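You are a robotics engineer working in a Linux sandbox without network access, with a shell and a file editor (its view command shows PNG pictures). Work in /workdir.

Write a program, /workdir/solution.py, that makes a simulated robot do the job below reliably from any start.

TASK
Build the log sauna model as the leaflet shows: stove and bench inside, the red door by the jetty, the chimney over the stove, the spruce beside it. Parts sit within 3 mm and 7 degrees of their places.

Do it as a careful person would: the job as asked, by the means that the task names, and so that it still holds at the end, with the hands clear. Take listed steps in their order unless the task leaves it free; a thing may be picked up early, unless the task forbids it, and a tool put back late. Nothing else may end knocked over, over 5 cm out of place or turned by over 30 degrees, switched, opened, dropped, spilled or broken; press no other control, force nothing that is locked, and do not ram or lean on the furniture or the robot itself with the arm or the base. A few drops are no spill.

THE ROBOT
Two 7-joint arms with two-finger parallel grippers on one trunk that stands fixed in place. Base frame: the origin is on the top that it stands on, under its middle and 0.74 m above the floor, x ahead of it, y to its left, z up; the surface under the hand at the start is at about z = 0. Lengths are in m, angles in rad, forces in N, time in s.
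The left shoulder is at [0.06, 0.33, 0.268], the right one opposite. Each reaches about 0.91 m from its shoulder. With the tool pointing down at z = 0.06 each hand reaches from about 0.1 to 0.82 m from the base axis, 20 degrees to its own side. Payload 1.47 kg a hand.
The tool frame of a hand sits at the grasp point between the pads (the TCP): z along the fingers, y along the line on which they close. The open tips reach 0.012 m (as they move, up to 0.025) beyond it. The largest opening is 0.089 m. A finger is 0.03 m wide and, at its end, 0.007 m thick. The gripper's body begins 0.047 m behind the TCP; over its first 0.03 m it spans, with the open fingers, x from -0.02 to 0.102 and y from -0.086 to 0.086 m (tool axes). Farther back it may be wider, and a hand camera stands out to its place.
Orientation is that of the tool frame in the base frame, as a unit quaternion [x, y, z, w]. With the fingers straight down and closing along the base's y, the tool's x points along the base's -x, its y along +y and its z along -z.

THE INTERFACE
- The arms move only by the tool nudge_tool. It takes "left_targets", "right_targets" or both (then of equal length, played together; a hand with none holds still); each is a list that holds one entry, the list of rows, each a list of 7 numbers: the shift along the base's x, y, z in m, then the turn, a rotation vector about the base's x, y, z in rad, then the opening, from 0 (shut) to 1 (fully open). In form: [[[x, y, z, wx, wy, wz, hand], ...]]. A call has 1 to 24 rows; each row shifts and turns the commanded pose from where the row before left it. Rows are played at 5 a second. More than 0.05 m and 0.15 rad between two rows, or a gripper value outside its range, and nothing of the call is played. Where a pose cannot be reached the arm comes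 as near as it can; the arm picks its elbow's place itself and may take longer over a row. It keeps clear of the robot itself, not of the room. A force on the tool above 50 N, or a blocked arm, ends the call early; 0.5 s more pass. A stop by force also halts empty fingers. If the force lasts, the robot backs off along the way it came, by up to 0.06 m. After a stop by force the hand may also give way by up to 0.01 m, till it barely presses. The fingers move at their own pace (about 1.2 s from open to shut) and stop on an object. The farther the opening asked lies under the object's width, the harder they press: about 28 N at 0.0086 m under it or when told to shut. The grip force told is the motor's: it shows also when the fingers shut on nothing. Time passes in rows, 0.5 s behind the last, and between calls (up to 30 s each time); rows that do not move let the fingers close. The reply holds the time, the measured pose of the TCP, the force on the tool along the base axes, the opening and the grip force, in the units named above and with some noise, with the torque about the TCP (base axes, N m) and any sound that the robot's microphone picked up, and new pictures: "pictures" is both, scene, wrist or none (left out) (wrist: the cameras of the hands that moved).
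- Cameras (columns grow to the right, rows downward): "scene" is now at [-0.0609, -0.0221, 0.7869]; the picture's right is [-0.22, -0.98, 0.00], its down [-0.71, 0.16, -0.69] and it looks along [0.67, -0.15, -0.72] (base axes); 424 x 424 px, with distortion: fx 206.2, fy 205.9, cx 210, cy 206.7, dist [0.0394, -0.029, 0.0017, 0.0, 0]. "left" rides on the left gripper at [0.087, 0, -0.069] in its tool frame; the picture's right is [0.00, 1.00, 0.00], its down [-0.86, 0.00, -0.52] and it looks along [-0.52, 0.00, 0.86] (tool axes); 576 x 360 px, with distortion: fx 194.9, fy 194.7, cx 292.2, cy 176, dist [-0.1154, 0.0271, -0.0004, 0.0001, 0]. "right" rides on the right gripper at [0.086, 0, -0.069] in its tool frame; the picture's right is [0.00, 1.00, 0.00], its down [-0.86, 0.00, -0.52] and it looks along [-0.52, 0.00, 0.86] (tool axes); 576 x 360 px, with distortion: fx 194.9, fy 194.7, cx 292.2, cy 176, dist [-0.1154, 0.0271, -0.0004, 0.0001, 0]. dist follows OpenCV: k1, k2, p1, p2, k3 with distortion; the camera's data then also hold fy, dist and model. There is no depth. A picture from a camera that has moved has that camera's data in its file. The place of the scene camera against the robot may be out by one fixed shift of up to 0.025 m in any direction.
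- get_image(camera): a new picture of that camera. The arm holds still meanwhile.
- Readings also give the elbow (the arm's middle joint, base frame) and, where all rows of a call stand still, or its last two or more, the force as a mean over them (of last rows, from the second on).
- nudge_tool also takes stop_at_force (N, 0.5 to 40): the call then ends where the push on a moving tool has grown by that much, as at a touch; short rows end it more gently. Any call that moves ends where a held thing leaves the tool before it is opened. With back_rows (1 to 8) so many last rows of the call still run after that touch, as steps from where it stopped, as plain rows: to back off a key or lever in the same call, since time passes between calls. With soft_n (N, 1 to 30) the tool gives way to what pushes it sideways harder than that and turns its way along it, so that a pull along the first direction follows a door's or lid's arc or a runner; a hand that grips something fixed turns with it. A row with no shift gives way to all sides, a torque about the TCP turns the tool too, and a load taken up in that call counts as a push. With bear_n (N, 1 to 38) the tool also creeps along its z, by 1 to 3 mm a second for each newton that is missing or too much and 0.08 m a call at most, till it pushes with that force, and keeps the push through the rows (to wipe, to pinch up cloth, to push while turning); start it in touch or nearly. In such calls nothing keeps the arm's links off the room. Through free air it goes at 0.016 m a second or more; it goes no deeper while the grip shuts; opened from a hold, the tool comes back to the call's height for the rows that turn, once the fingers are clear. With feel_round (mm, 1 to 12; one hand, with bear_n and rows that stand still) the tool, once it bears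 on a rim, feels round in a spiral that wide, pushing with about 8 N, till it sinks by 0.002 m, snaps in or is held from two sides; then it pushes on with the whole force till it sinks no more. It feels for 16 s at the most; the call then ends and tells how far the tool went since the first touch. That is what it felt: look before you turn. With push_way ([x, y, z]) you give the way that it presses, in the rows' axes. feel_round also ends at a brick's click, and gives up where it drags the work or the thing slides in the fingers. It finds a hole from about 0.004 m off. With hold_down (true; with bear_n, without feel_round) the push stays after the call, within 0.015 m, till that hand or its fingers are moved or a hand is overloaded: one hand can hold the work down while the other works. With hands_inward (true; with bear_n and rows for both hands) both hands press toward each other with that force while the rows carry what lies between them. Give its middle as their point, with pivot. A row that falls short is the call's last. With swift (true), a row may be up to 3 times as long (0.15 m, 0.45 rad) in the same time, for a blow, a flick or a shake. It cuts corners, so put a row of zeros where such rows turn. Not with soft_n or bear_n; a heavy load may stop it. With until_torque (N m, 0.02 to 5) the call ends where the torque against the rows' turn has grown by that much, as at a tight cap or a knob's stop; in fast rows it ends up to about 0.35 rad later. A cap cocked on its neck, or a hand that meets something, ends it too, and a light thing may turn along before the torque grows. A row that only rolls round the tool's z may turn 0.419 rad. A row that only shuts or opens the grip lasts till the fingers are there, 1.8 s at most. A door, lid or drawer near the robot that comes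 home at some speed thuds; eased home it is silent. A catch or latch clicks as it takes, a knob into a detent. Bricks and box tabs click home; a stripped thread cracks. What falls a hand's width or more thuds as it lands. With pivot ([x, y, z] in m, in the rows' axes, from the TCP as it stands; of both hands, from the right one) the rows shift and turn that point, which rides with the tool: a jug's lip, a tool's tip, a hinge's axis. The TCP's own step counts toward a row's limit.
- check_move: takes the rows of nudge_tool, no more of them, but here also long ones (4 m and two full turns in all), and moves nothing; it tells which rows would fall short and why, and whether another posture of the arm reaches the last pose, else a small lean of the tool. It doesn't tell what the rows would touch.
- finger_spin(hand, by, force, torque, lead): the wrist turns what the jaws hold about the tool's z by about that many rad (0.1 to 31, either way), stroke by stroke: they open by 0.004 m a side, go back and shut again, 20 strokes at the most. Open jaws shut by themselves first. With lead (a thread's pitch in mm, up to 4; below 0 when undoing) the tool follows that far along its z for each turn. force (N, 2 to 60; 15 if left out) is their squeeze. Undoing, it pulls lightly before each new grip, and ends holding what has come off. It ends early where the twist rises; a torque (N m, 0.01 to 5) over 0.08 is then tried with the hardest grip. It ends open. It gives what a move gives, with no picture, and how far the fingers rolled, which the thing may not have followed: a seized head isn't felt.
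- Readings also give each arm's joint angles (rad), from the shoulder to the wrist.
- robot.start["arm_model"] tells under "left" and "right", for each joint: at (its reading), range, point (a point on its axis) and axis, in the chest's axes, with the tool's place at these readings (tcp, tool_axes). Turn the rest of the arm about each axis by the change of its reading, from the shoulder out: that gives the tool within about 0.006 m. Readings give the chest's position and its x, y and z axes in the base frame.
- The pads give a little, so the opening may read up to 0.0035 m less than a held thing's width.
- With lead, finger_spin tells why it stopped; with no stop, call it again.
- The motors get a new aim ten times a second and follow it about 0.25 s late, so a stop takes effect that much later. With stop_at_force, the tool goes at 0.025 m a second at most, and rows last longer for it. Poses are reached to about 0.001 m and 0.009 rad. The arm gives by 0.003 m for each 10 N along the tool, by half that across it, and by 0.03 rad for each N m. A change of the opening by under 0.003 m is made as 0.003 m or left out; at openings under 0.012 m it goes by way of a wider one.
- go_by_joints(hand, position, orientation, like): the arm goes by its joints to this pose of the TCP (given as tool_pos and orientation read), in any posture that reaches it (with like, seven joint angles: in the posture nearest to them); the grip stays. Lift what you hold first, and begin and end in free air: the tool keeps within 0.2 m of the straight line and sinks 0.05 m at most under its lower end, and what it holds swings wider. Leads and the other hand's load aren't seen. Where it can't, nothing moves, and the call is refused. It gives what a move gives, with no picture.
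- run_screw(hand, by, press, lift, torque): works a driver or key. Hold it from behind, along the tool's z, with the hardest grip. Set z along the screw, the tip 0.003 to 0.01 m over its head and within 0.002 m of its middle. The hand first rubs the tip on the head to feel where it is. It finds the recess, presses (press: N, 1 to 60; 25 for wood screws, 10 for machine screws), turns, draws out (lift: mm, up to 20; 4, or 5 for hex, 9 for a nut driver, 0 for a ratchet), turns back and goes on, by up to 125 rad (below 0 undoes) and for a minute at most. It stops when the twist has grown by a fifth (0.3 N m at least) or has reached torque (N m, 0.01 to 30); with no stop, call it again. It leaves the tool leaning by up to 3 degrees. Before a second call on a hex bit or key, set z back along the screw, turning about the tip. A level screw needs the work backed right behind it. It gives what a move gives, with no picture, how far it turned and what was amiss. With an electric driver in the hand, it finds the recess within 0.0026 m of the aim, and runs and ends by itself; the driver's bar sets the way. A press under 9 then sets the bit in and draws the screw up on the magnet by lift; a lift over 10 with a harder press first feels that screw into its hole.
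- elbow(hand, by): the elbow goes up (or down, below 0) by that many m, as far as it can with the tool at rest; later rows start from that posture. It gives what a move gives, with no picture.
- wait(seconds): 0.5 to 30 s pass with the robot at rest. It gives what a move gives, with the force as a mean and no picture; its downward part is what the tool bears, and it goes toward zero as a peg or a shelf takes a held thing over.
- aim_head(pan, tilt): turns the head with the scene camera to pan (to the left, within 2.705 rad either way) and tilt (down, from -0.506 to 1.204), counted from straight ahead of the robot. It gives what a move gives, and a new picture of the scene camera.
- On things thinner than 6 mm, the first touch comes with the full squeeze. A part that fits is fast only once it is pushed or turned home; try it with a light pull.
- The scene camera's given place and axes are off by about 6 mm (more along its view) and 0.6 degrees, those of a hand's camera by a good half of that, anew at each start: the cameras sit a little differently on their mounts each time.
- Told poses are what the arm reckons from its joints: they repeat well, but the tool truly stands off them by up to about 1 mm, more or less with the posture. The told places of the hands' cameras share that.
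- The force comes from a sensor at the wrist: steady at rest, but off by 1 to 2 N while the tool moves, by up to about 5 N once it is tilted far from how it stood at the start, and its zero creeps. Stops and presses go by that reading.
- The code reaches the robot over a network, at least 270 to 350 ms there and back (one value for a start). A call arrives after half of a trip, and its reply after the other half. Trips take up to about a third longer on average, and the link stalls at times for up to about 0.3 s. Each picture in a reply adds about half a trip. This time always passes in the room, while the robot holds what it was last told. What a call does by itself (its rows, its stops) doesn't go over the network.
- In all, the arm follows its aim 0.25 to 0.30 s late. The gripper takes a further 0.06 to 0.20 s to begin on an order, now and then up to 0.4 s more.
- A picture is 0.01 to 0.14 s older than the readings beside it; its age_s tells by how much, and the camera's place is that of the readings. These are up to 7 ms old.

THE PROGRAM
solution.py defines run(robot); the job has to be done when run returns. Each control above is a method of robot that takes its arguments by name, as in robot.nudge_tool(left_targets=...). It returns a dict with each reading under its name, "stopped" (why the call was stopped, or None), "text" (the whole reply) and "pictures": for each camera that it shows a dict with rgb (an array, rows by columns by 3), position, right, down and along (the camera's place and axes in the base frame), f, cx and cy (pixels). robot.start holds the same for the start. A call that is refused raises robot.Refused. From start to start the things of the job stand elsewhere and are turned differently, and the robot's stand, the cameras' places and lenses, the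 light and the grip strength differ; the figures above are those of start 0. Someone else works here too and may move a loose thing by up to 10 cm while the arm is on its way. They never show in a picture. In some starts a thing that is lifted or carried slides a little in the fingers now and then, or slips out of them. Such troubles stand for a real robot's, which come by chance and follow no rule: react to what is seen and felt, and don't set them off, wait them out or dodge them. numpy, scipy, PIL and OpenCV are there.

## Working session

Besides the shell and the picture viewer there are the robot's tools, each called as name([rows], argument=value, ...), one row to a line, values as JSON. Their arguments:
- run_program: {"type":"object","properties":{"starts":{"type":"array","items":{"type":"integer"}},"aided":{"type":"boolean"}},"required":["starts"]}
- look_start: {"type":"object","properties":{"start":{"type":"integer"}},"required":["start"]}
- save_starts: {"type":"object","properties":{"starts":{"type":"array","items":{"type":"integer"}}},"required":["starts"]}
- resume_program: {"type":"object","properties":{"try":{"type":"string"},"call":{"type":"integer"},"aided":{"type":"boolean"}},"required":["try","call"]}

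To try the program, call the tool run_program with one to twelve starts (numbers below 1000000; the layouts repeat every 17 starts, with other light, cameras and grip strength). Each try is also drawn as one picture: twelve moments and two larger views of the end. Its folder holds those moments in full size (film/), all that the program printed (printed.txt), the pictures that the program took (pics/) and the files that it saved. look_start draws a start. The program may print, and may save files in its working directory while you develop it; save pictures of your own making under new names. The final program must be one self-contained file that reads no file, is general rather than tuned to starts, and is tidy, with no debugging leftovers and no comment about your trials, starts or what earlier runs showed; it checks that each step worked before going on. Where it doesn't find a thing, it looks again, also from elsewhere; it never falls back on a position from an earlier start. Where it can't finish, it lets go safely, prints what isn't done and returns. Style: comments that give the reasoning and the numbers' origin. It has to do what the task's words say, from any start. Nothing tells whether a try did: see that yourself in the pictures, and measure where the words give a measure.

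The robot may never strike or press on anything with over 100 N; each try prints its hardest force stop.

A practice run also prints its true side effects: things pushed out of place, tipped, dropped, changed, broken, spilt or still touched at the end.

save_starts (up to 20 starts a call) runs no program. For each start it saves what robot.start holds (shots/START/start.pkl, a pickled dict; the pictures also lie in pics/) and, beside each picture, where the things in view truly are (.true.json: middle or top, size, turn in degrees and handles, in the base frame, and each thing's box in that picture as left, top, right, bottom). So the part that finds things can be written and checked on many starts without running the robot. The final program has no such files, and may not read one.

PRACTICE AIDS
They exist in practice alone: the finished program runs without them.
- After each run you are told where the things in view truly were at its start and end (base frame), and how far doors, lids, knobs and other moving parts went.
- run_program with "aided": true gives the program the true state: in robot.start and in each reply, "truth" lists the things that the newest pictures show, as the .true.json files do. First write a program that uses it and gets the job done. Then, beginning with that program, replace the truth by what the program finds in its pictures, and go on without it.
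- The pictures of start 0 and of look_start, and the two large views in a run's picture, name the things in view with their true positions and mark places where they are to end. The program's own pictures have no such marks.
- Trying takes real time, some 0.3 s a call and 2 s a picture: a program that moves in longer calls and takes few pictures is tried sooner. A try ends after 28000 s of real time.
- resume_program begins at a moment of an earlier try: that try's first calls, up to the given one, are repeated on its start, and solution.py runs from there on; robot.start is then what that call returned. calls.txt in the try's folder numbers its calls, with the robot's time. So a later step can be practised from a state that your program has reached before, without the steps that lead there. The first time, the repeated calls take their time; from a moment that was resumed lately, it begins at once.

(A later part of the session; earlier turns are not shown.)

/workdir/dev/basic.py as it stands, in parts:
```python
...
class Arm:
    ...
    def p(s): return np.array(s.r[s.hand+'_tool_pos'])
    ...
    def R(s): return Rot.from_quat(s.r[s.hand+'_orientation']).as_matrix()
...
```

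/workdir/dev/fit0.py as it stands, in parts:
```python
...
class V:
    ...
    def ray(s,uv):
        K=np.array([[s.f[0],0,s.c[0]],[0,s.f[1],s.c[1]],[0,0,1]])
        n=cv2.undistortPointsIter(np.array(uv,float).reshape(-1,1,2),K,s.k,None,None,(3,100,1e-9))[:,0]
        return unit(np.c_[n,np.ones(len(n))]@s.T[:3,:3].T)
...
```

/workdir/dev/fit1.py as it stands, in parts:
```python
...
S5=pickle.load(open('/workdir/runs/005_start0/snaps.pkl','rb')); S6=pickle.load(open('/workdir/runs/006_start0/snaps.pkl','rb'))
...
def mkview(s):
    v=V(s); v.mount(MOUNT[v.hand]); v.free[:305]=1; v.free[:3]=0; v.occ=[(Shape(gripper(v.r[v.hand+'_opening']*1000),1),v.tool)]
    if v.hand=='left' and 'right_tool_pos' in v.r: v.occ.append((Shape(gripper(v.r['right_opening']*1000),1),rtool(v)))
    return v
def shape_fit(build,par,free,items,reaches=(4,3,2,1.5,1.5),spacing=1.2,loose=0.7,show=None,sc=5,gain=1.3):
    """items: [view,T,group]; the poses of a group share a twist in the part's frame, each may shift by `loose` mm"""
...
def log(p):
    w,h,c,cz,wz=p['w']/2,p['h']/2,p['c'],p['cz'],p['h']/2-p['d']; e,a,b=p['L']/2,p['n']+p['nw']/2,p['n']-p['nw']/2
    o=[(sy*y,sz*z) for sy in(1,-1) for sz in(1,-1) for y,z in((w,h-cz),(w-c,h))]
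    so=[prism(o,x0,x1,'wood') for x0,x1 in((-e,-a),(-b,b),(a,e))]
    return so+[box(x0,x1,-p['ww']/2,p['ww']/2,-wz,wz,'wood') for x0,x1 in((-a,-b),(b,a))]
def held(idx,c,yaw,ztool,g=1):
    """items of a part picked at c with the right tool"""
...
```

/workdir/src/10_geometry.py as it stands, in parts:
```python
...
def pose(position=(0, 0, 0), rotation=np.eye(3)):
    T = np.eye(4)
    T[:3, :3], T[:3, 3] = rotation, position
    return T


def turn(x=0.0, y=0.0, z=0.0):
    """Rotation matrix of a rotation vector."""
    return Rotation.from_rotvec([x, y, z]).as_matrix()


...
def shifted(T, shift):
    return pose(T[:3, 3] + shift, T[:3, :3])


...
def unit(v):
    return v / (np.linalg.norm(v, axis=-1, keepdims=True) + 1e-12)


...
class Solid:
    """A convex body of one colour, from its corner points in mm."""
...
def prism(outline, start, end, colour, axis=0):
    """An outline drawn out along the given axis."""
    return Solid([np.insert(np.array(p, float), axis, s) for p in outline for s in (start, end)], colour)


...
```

View /workdir/v/a.png

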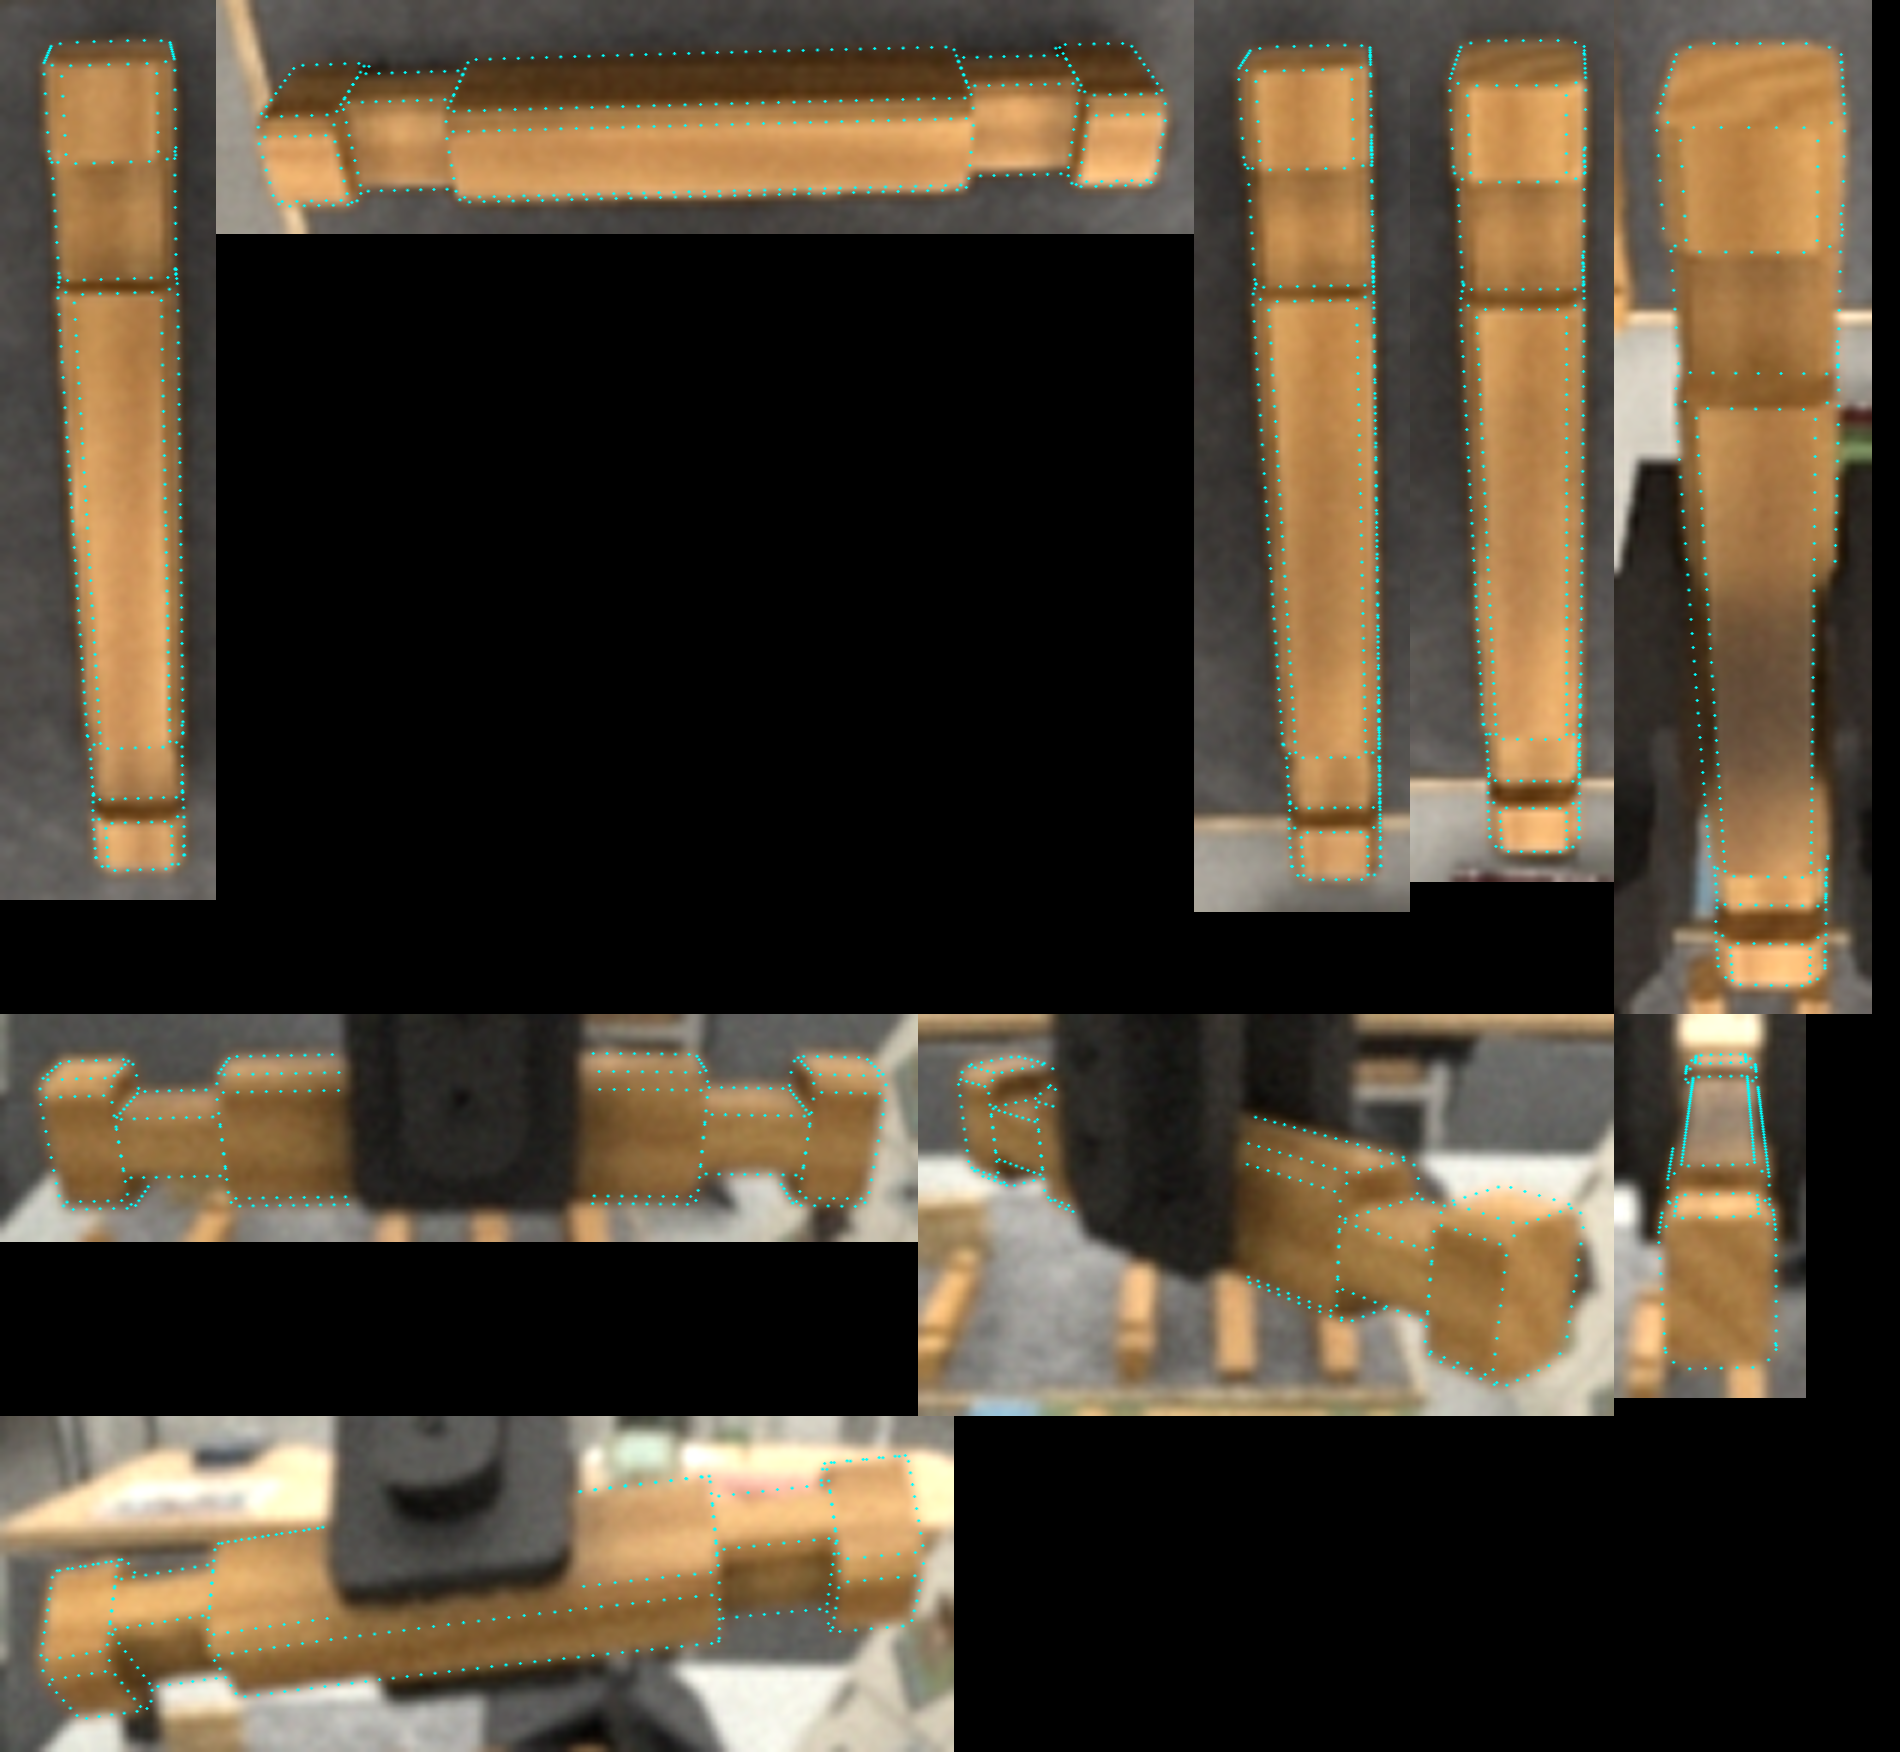

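```bash
cd /workdir; cat > dev/m3.py <<'E'
exec(open('/workdir/dev/fit1.py').read())
def gable(p):
    e,a,b=p['L']/2,p['n']+p['nw']/2,p['n']-p['nw']/2; w=p['w']/2; d=p['d']
    so=[prism([(-e,d),(e,d),(e,p['ez']),(p['tw'],p['h']),(-p['tw'],p['h']),(-e,p['ez'])],-w,w,'wood',1)]
    so+=[box(x0,x1,-w,w,0,d,'wood') for x0,x1 in((-e,-a),(-b,b),(a,e))]
    so+=[prism([(0,p['wz']-p['wr']),(p['wr'],p['wz']),(0,p['wz']+p['wr']),(-p['wr'],p['wz'])],-w-0.1,w+0.1,'glass',1)]
    return so
P=dict(L=120,w=14,h=43,d=5.4,n=42,nw=15.2,ez=7,tw=1,wz=22,wr=8)
c=[0.463,-0.379,0.009]; T=pose(c,turn(z=np.radians(91)))
items=[[mkview(s),T,0] for s in S5[22:25]+[S6[47]]]+held(range(48,53),c,91,0.0446)
shape_fit(gable,P,[k for k in P if k!='L'],items,reaches=(4,4,3,3,2,1.5),show='v/a.png',sc=4)
def roof(p):
    e=p['L']/2; so=[]
    for s in (1,-1):
        so.append(prism([(0,p['uz']),(s*p['uy'],0),(s*p['oy'],p['oz']),(0,p['tz'])],-e,e,'slate'))
    r=p['rw']/2; a,b=p['cx']-p['cw']/2,p['cx']+p['cw']/2; i=p['ci']/2; o=p['cw']/2; z=p['tz']-8
    so+=[box(-p['rl'],a,-r,r,z,p['rz'],'slate'),box(b,p['rl'],-r,r,z,p['rz'],'slate')]
    so+=[box(a,p['cx']-i,-o,o,z,p['cz'],'slate'),box(p['cx']+i,b,-o,o,z,p['cz'],'slate'),box(p['cx']-i,p['cx']+i,i,o,z,p['cz'],'slate'),box(p['cx']-i,p['cx']+i,-o,-i,z,p['cz'],'slate')]
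    so+=[box(-p['bl'],p['bl'],-p['bw'],p['bw'],p['bz'],p['uz']-1,'wood')]
    return so
P=dict(L=170,uz=42,uy=72,oy=74,oz=3,tz=46,rw=12,rl=85,rz=60,cx=35,cw=24,ci=17,cz=60,bl=54,bw=5,bz=30)
c=[0.39,-0.57,0.0055]; T=pose(c,turn(z=np.radians(88)))
items=[[mkview(s),T,0] for s in S5[30:36]+[S6[53]]]+held(range(54,59),c,88,0.0783)
par,Ts=shape_fit(roof,P,[],items,reaches=(8,6,4,3),show='v/b.png',sc=2.5,gain=1.8,spacing=2.5)
E
time python3 dev/m3.py
```

```text
med 0.124 [-1.436  0.492 -1.079  0.104  0.002  0.203  0.901  0.841  0.183  0.617 -0.071  0.169] {'w': 14.36, 'h': 42.78, 'd': 4.65, 'n': 42.09, 'nw': 14.93, 'ez': 6.76, 'tw': -0.01, 'wz': 21.19, 'wr': 7.34}
med 0.209 [-0.899 -1.765 -1.471 -3.13  -0.062  0.246  3.032 -1.151 -0.506 -1.289  0.041 -0.022] {}
real	0m8.943s
user	0m11.649s
sys	0m0.147s
```

View /workdir/v/a.png

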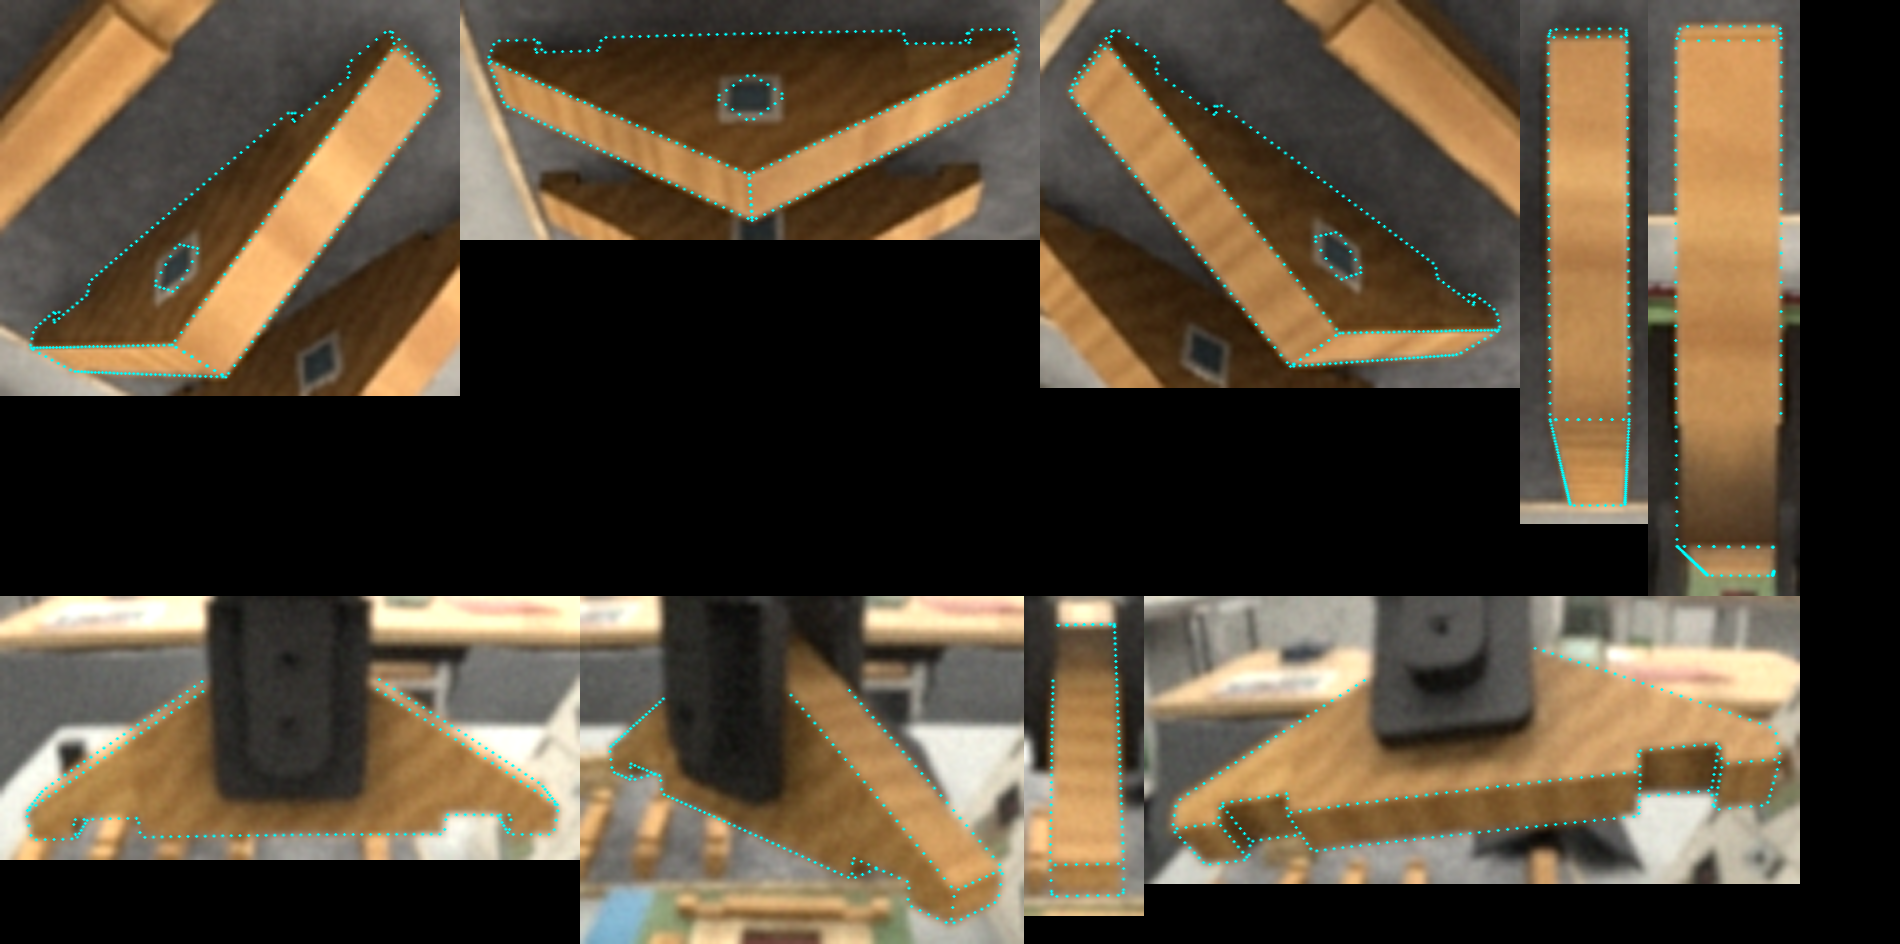

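View /workdir/v/b.png

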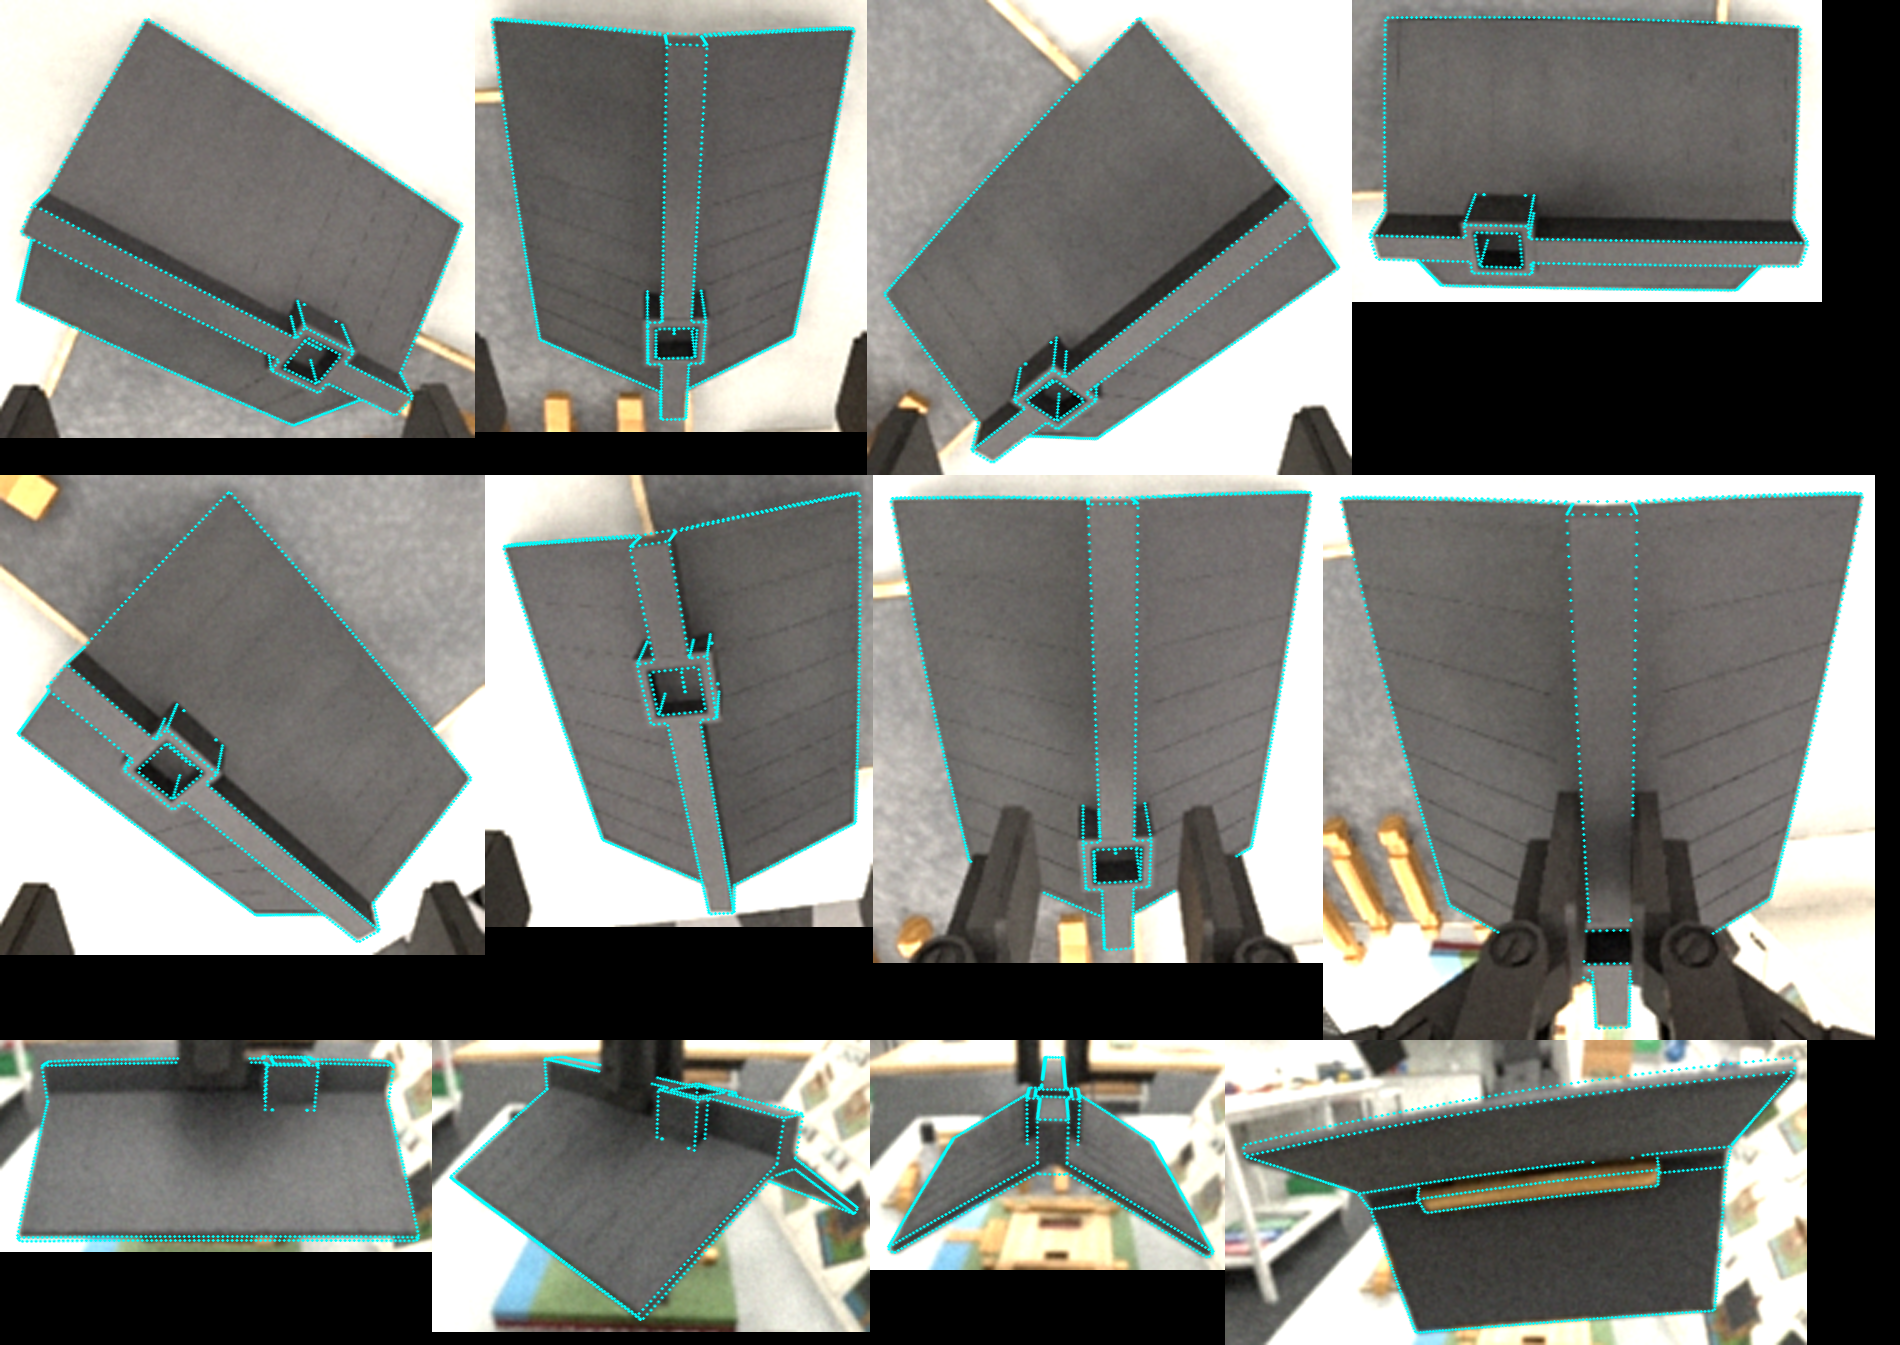

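```bash
cd /workdir; cat > dev/m3.py <<'E'
exec(open('/workdir/dev/fit1.py').read())
def roof(p):
    e=p['L']/2; so=[]; top=lambda y:p['tz']-abs(y)*(p['tz']-p['oz'])/p['oy']
    for s in (1,-1):
        so.append(prism([(0,p['uz']),(s*p['uy'],0),(s*p['oy'],p['oz']),(0,p['tz'])],-e,e,'slate'))
    r=p['rw']/2; a,b=p['cx']-p['cw']/2,p['cx']+p['cw']/2; i=p['ci']/2; o=p['cw']/2
    def on(x0,x1,y0,y1,z): return prism([(y0,top(y0)),(y1,top(y1)),(y1,z),(y0,z)],x0,x1,'slate')
    so+=[on(-e,a,-r,r,p['rz']),on(b,e,-r,r,p['rz'])]
    so+=[on(a,p['cx']-i,-i,i,p['cz']),on(p['cx']+i,b,-i,i,p['cz']),on(a,b,i,o,p['cz']),on(a,b,-o,-i,p['cz'])]
    so+=[box(-p['bl'],p['bl'],-p['bw'],p['bw'],p['bz'],p['uz']-3,'wood')]
    return so
P=dict(L=170,uz=43,uy=72,oy=74,oz=3.3,tz=47.5,rw=12,rz=60,cx=35,cw=24,ci=17,cz=60,bl=54,bw=5,bz=30)
c=[0.39,-0.57,0.0055]; T=pose(c,turn(z=np.radians(88)))
items=[[mkview(s),T,0] for s in S5[30:36]+[S6[53]]]+held(range(54,59),c,88,0.0783)
par,Ts=shape_fit(roof,P,[k for k in P if k!='L'],items,reaches=(8,6,4,3,2,2,1.5),show='v/a.png',sc=2.5,gain=1.8,spacing=2.5)
def stove(p):
    w=p['w']/2; so=[box(-w,w,-w,w,0,p['h'],'black')]
    for sx in(1,-1):
        for sy in(1,-1):
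            ring=[(sx*p['o']+r*np.cos(t),sy*p['o']+r*np.sin(t),z) for r,z in((p['r'],p['h']),(p['r'],p['h']+2.5),(p['r']/2,p['t'])) for t in np.arange(6)*np.pi/3]
            so.append(Solid(ring,'stone'))
    return so
P=dict(w=22,h=30,o=4.5,r=3.8,t=35)
c=[0.671,-0.539,0.009]; T=pose(c,turn(z=np.radians(182)))
items=[[mkview(s),T,0] for s in S5[25:30]+[S6[29],S6[35]]]+held(range(30,35),c,182,0.0397)
par,Ts=shape_fit(stove,P,list(P),items,reaches=(4,3,3,2,2,1.5),show='v/b.png',sc=7,gain=2.2)
def bench(p):
    w,l=p['w']/2,p['l']/2
    return [box(-w,w,-l,l,0,p['h0'],'pale'),box(-w,p['s'],-l,l,p['h0'],p['h'],'pale')]
P=dict(w=26,l=44,h0=18,h=32,s=0)
for yaw in (103,):
    c=[0.621,-0.489,0.009]; T=pose(c,turn(z=np.radians(yaw)))
    items=[[mkview(s),T,0] for s in S5[25:30]+[S6[35]]]+held(range(36,41),c,103,0.0404)
    par,Ts=shape_fit(bench,P,list(P),items,reaches=(4,4,3,3,2,2,1.5),show='v/c.png',sc=5,gain=1.1)
E
time python3 dev/m3.py
```

```text
med 0.133 [-0.935 -1.618 -1.603 -3.135 -0.054  0.256  2.872 -0.708 -0.294 -1.255  0.116 -0.017] {'uz': 42.14, 'uy': 72.94, 'oy': 74.29, 'oz': 2.2, 'tz': 47.79, 'rw': 11.74, 'rz': 59.36, 'cx': 35.03, 'cw': 26.91, 'ci': 18.53, 'cz': 59.68, 'bl': 55.3, 'bw': 0.01, 'bz': 26.81}
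med 0.169 [ 0.527  1.587  1.168  0.022  0.087 -0.272 -0.767  1.188  1.742 -0.183 -0.07   0.272] {'w': 21.81, 'h': 29.49, 'o': 3.97, 'r': 3.39, 't': 36.14}
med 0.123 [-0.908  0.659  0.931 -0.046 -0.007 -0.008 -1.508  2.319  1.51  -0.048  0.818 -0.279] {'w': 25.86, 'l': 43.78, 'h0': 17.98, 'h': 30.52, 's': 0.85}
real	0m16.877s
user	0m22.502s
sys	0m0.241s
```

View /workdir/v/b.png

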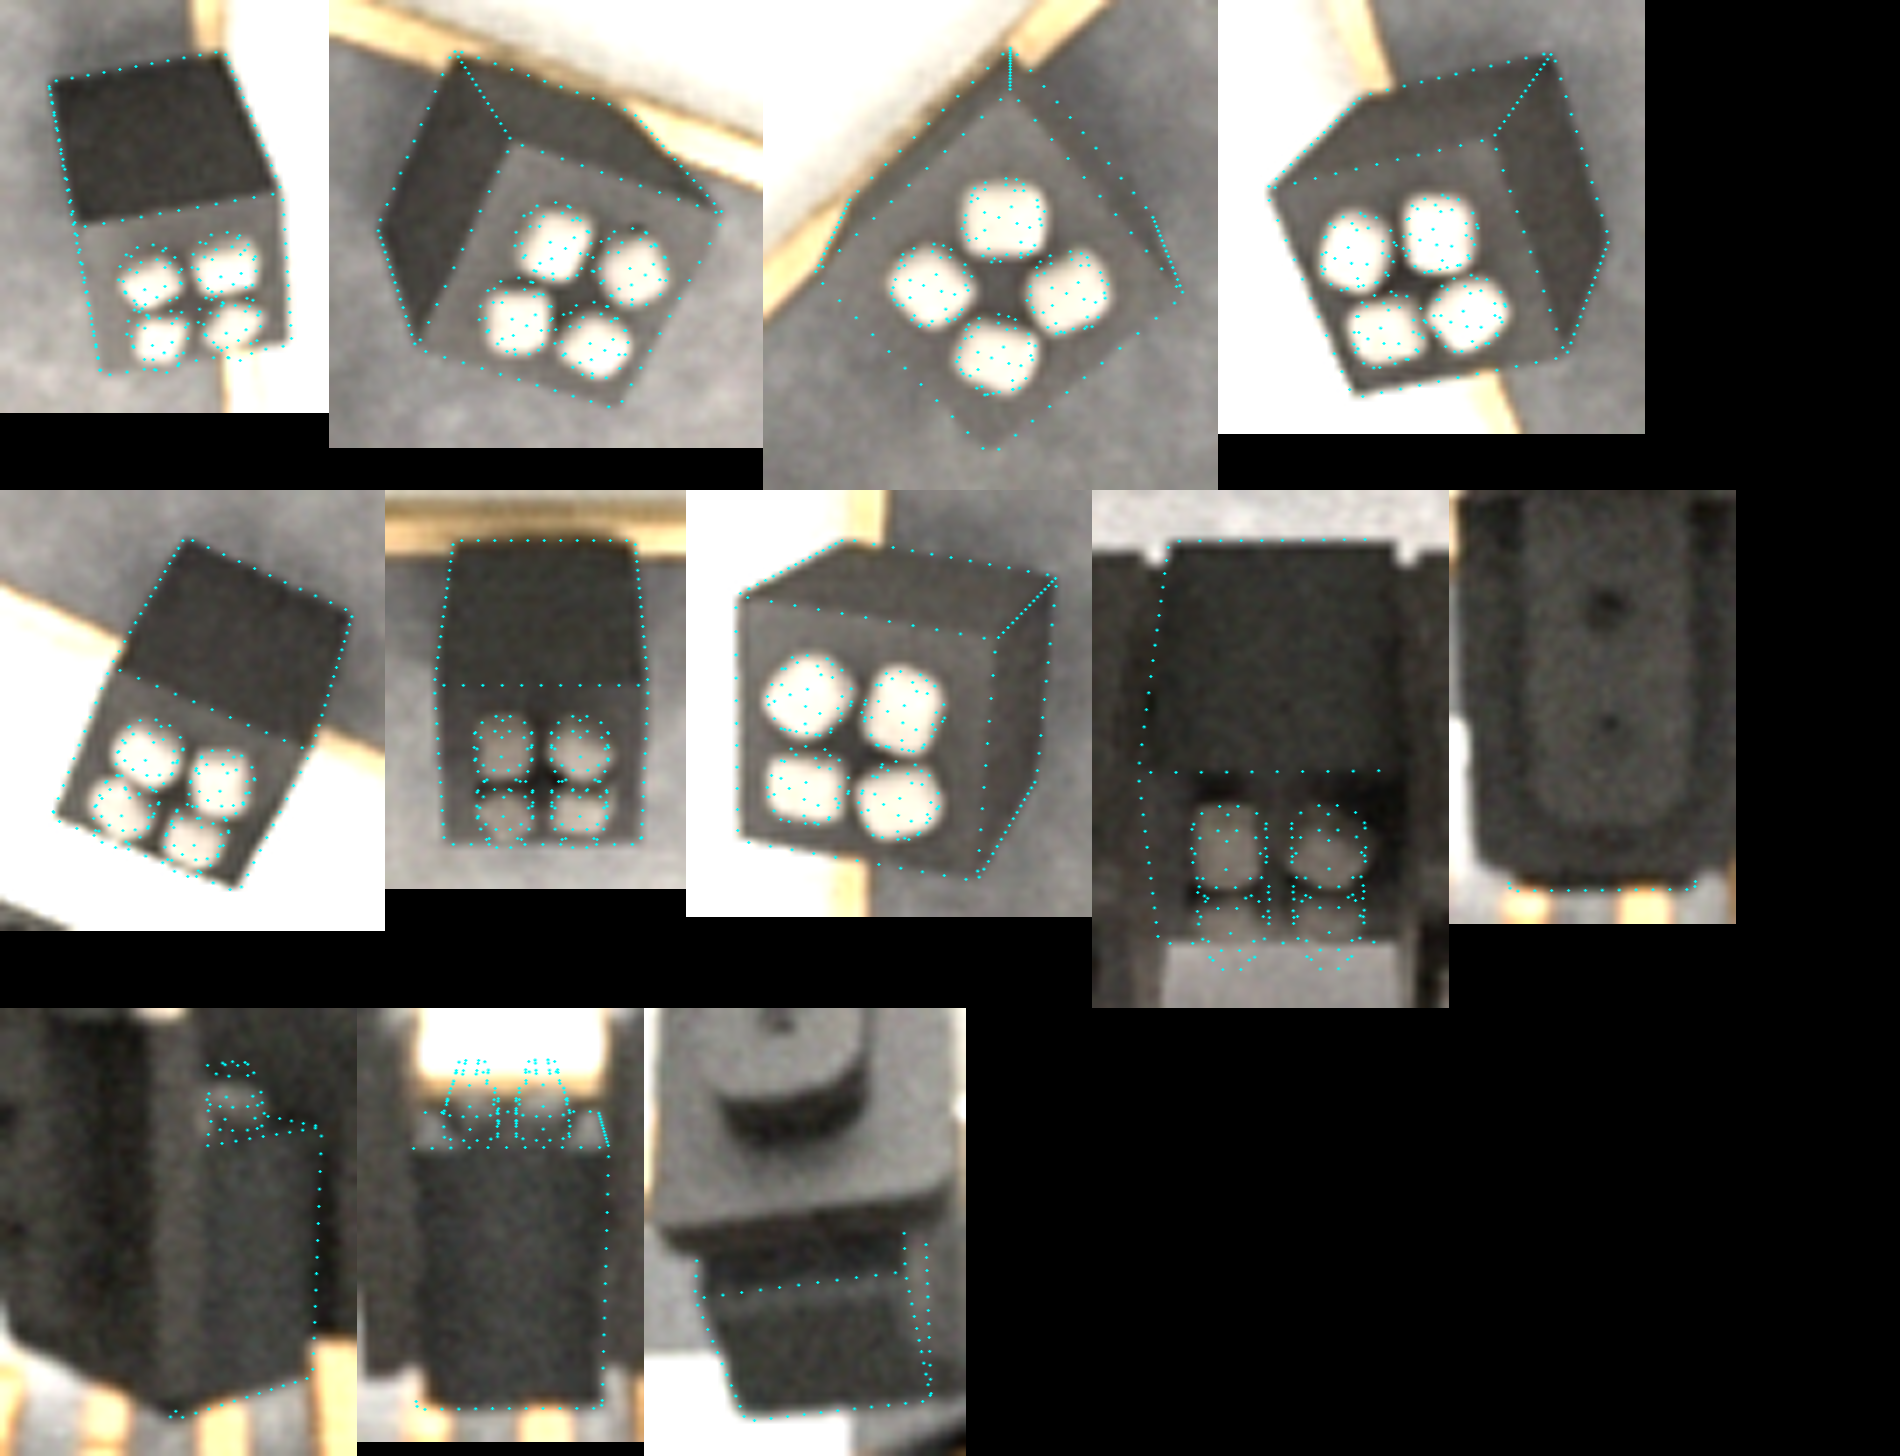

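View /workdir/v/c.png

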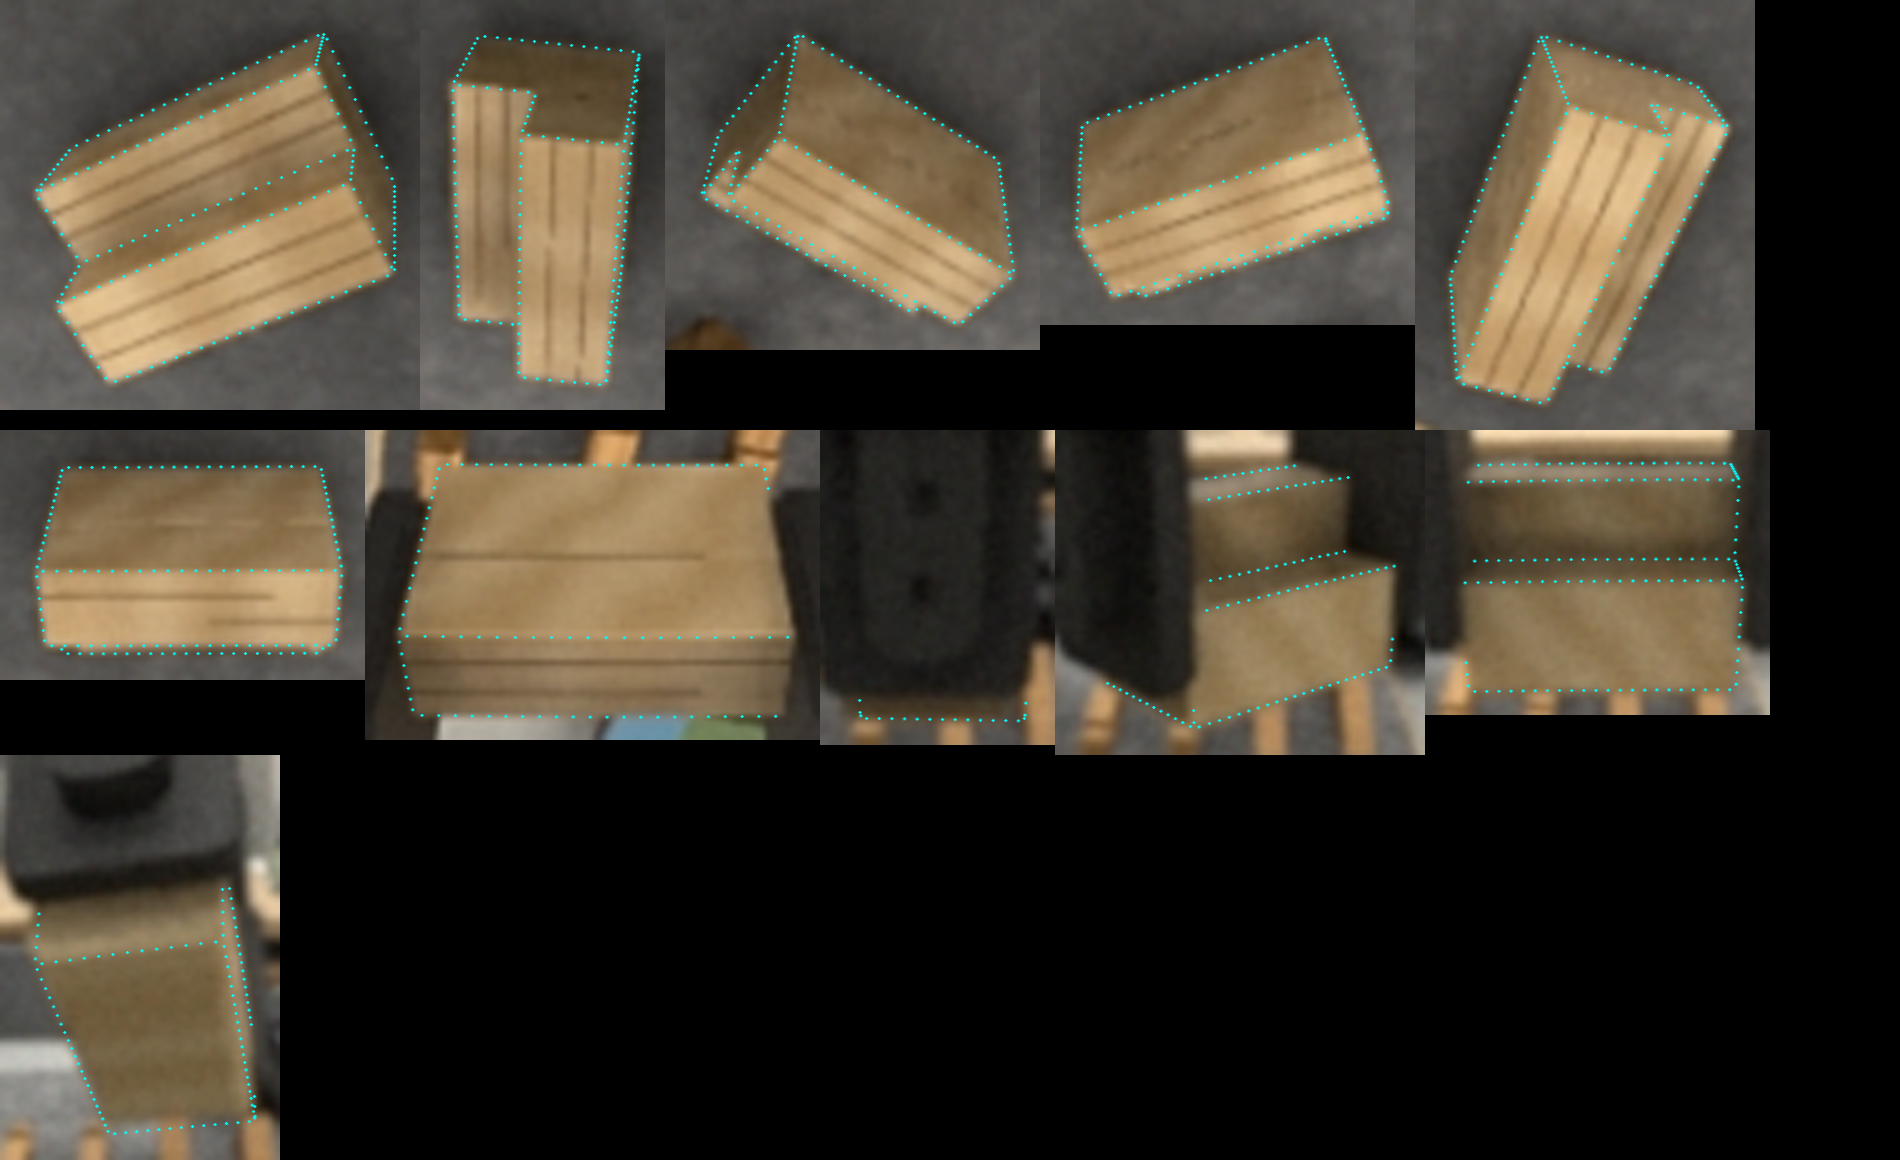

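```bash
cd /workdir; cat > dev/m3.py <<'E'
exec(open('/workdir/dev/fit1.py').read())
def chim(p):
    w,c,i=p['w']/2,p['cw']/2,p['i']/2
    return [box(-w,w,-w,w,0,p['h'],'brick'),box(-c,c,-c,c,p['h'],p['t'],'stone'),box(-i,i,-i,i,p['t'],p['t']+0.15,'black')]
P=dict(w=18,cw=18.2,h=39,t=42,i=9)
vs=[mkview(s) for s in S5[17:19]+S6[11:13]]
def hit(v,uv,z): d=v.ray([uv])[0]; return v.T[:3,3]+d*(z-v.T[2,3])/d[2]
print(hit(vs[2],[232+(760-472)/4,125+273/4],0.051),hit(vs[3],[232+(1230-944)/4,125+305/4],0.051))
c=hit(vs[2],[232+(760-472)/4,125+273/4],0.051); c[2]=0.009
items=[[v,shifted(pose(c),[-0.001,-0.002,0]) if v.hand=='right' else pose(c),0] for v in vs]
par,Ts=shape_fit(chim,P,list(P),items,reaches=(4,4,3,3,2,2,1.5),show='v/a.png',sc=7,gain=1.2); print(Ts[2])
def spruce(p):
    w=p['w']/2; ring=lambda r,z,n=12:[(r*np.cos(t),r*np.sin(t),z) for t in (np.arange(n)+.5)*2*np.pi/n]
    c=p['c']
    so=[Solid([(sx*a,sy*a,z) for sx in(1,-1) for sy in(1,-1) for a,z in((w-c,0),(w,c),(w,p['fh']))],'green'),Solid(ring(p['tr'],p['fh'],6)+ring(p['tr'],p['z0'],6),'bark')]
    for k in range(4): so.append(Solid(ring(p['a%d'%k],p['z%d'%k])+ring(p['b%d'%k],p['z%d'%(k+1)]),'fir'))
    return so
P=dict(w=20,c=1,fh=9,tr=3.5,z0=15,z1=28,z2=40,z3=52,z4=62,a0=15,b0=13,a1=11.8,b1=10,a2=9,b2=7,a3=6,b3=4)
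vs=[mkview(s) for s in S6[6:11]]
def tri(obs):
    A=0;b=0
    for v,uv in obs:
        d=v.ray([uv])[0]; M=np.eye(3)-np.outer(d,d); A=A+M; b=b+M@v.T[:3,3]
    return np.linalg.solve(A,b)
px=lambda k,x,y:(vs[k],[232+(x-472*(k%4))/4,125+(y-400*(k//4))/4])
tip=tri([px(0,372,310),px(1,675,348),px(2,990,266),px(3,1428,95)]); foot=tri([px(0,305,80),px(1,862,178),px(2,1308,268)])
print(tip,foot,np.linalg.norm(tip-foot))
z=unit(tip-foot); x=unit(np.cross(z,UP)); R=np.array([x,np.cross(z,x),z]).T
items=[[v,pose(foot,R@turn(z=0.0)),0] for v in vs]
par,Ts=shape_fit(spruce,P,list(P),items,reaches=(4,4,3,3,2,2,1.5,1.5),show='v/b.png',sc=6,gain=1.4); print(Ts[2])
def door(p):
    return log(p)+[box(-p['dl'],p['dl'],s*7,s*p['dw'],-p['dh'],p['dh'],'red') for s in(1,-1)]
P=dict(L=160,w=14,h=19.6,c=2,cz=2,d=5.4,n=62,nw=15.2,ww=14,dl=15,dw=8,dh=9)
vs=[mkview(s) for s in S5[13:17]]
items=[[v,pose([0.494,0.085,0.019],turn(z=np.pi/2)),0] for v in vs]
par,Ts=shape_fit(door,P,['L','n','dl','dw','dh','h','nw'],items,reaches=(4,4,3,3,2,2,1.5),show='v/c.png',sc=4,gain=1.2)
E
time python3 dev/m3.py; python3 -c "
import cv2,numpy as np
cv2.imwrite('v/a.png',np.vstack([cv2.imread('v/%s.png'%k) for k in 'abc']))"
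```

```text
[0.393 0.021 0.051] [0.392 0.023 0.051]
med 0.122 [-1.747 -0.082  0.87  -0.194 -0.199 -2.889] {'w': 17.66, 'cw': 20.09, 'h': 39.33, 't': 39.44, 'i': 8.84}
[[ 0.998  0.058 -0.004  0.39 ]
 [-0.058  0.998  0.004  0.021]
 [ 0.004 -0.004  1.     0.01 ]
 [ 0.     0.     0.     1.   ]]
[0.361 0.286 0.005] [0.379 0.225 0.02 ] 0.06488683960953474
med 0.189 [ -0.039   2.386  -1.14    0.363  -0.108 -16.04 ] {'w': 18.84, 'c': 0.02, 'fh': 8.27, 'tr': 4.4, 'z0': 16.21, 'z1': 29.05, 'z2': 40.32, 'z3': 53.32, 'z4': 67.11, 'a0': 14.94, 'b0': 13.69, 'a1': 12.68, 'b1': 10.79, 'a2': 9.86, 'b2': 7.8, 'a3': 6.84, 'b3': 4.52}
[[ 0.887  0.363 -0.285  0.378]
 [ 0.344 -0.11   0.932  0.224]
 [ 0.307 -0.925 -0.223  0.017]
 [ 0.     0.     0.     1.   ]]
med 0.145 [ 0.038 -5.013  3.22  -0.352  0.134 -0.011] {'L': 154.07, 'n': 59.72, 'dl': 14.46, 'dw': 7.94, 'dh': 8.87, 'h': 18.73, 'nw': 14.59}
real	0m7.795s
user	0m9.555s
sys	0m0.163s
```

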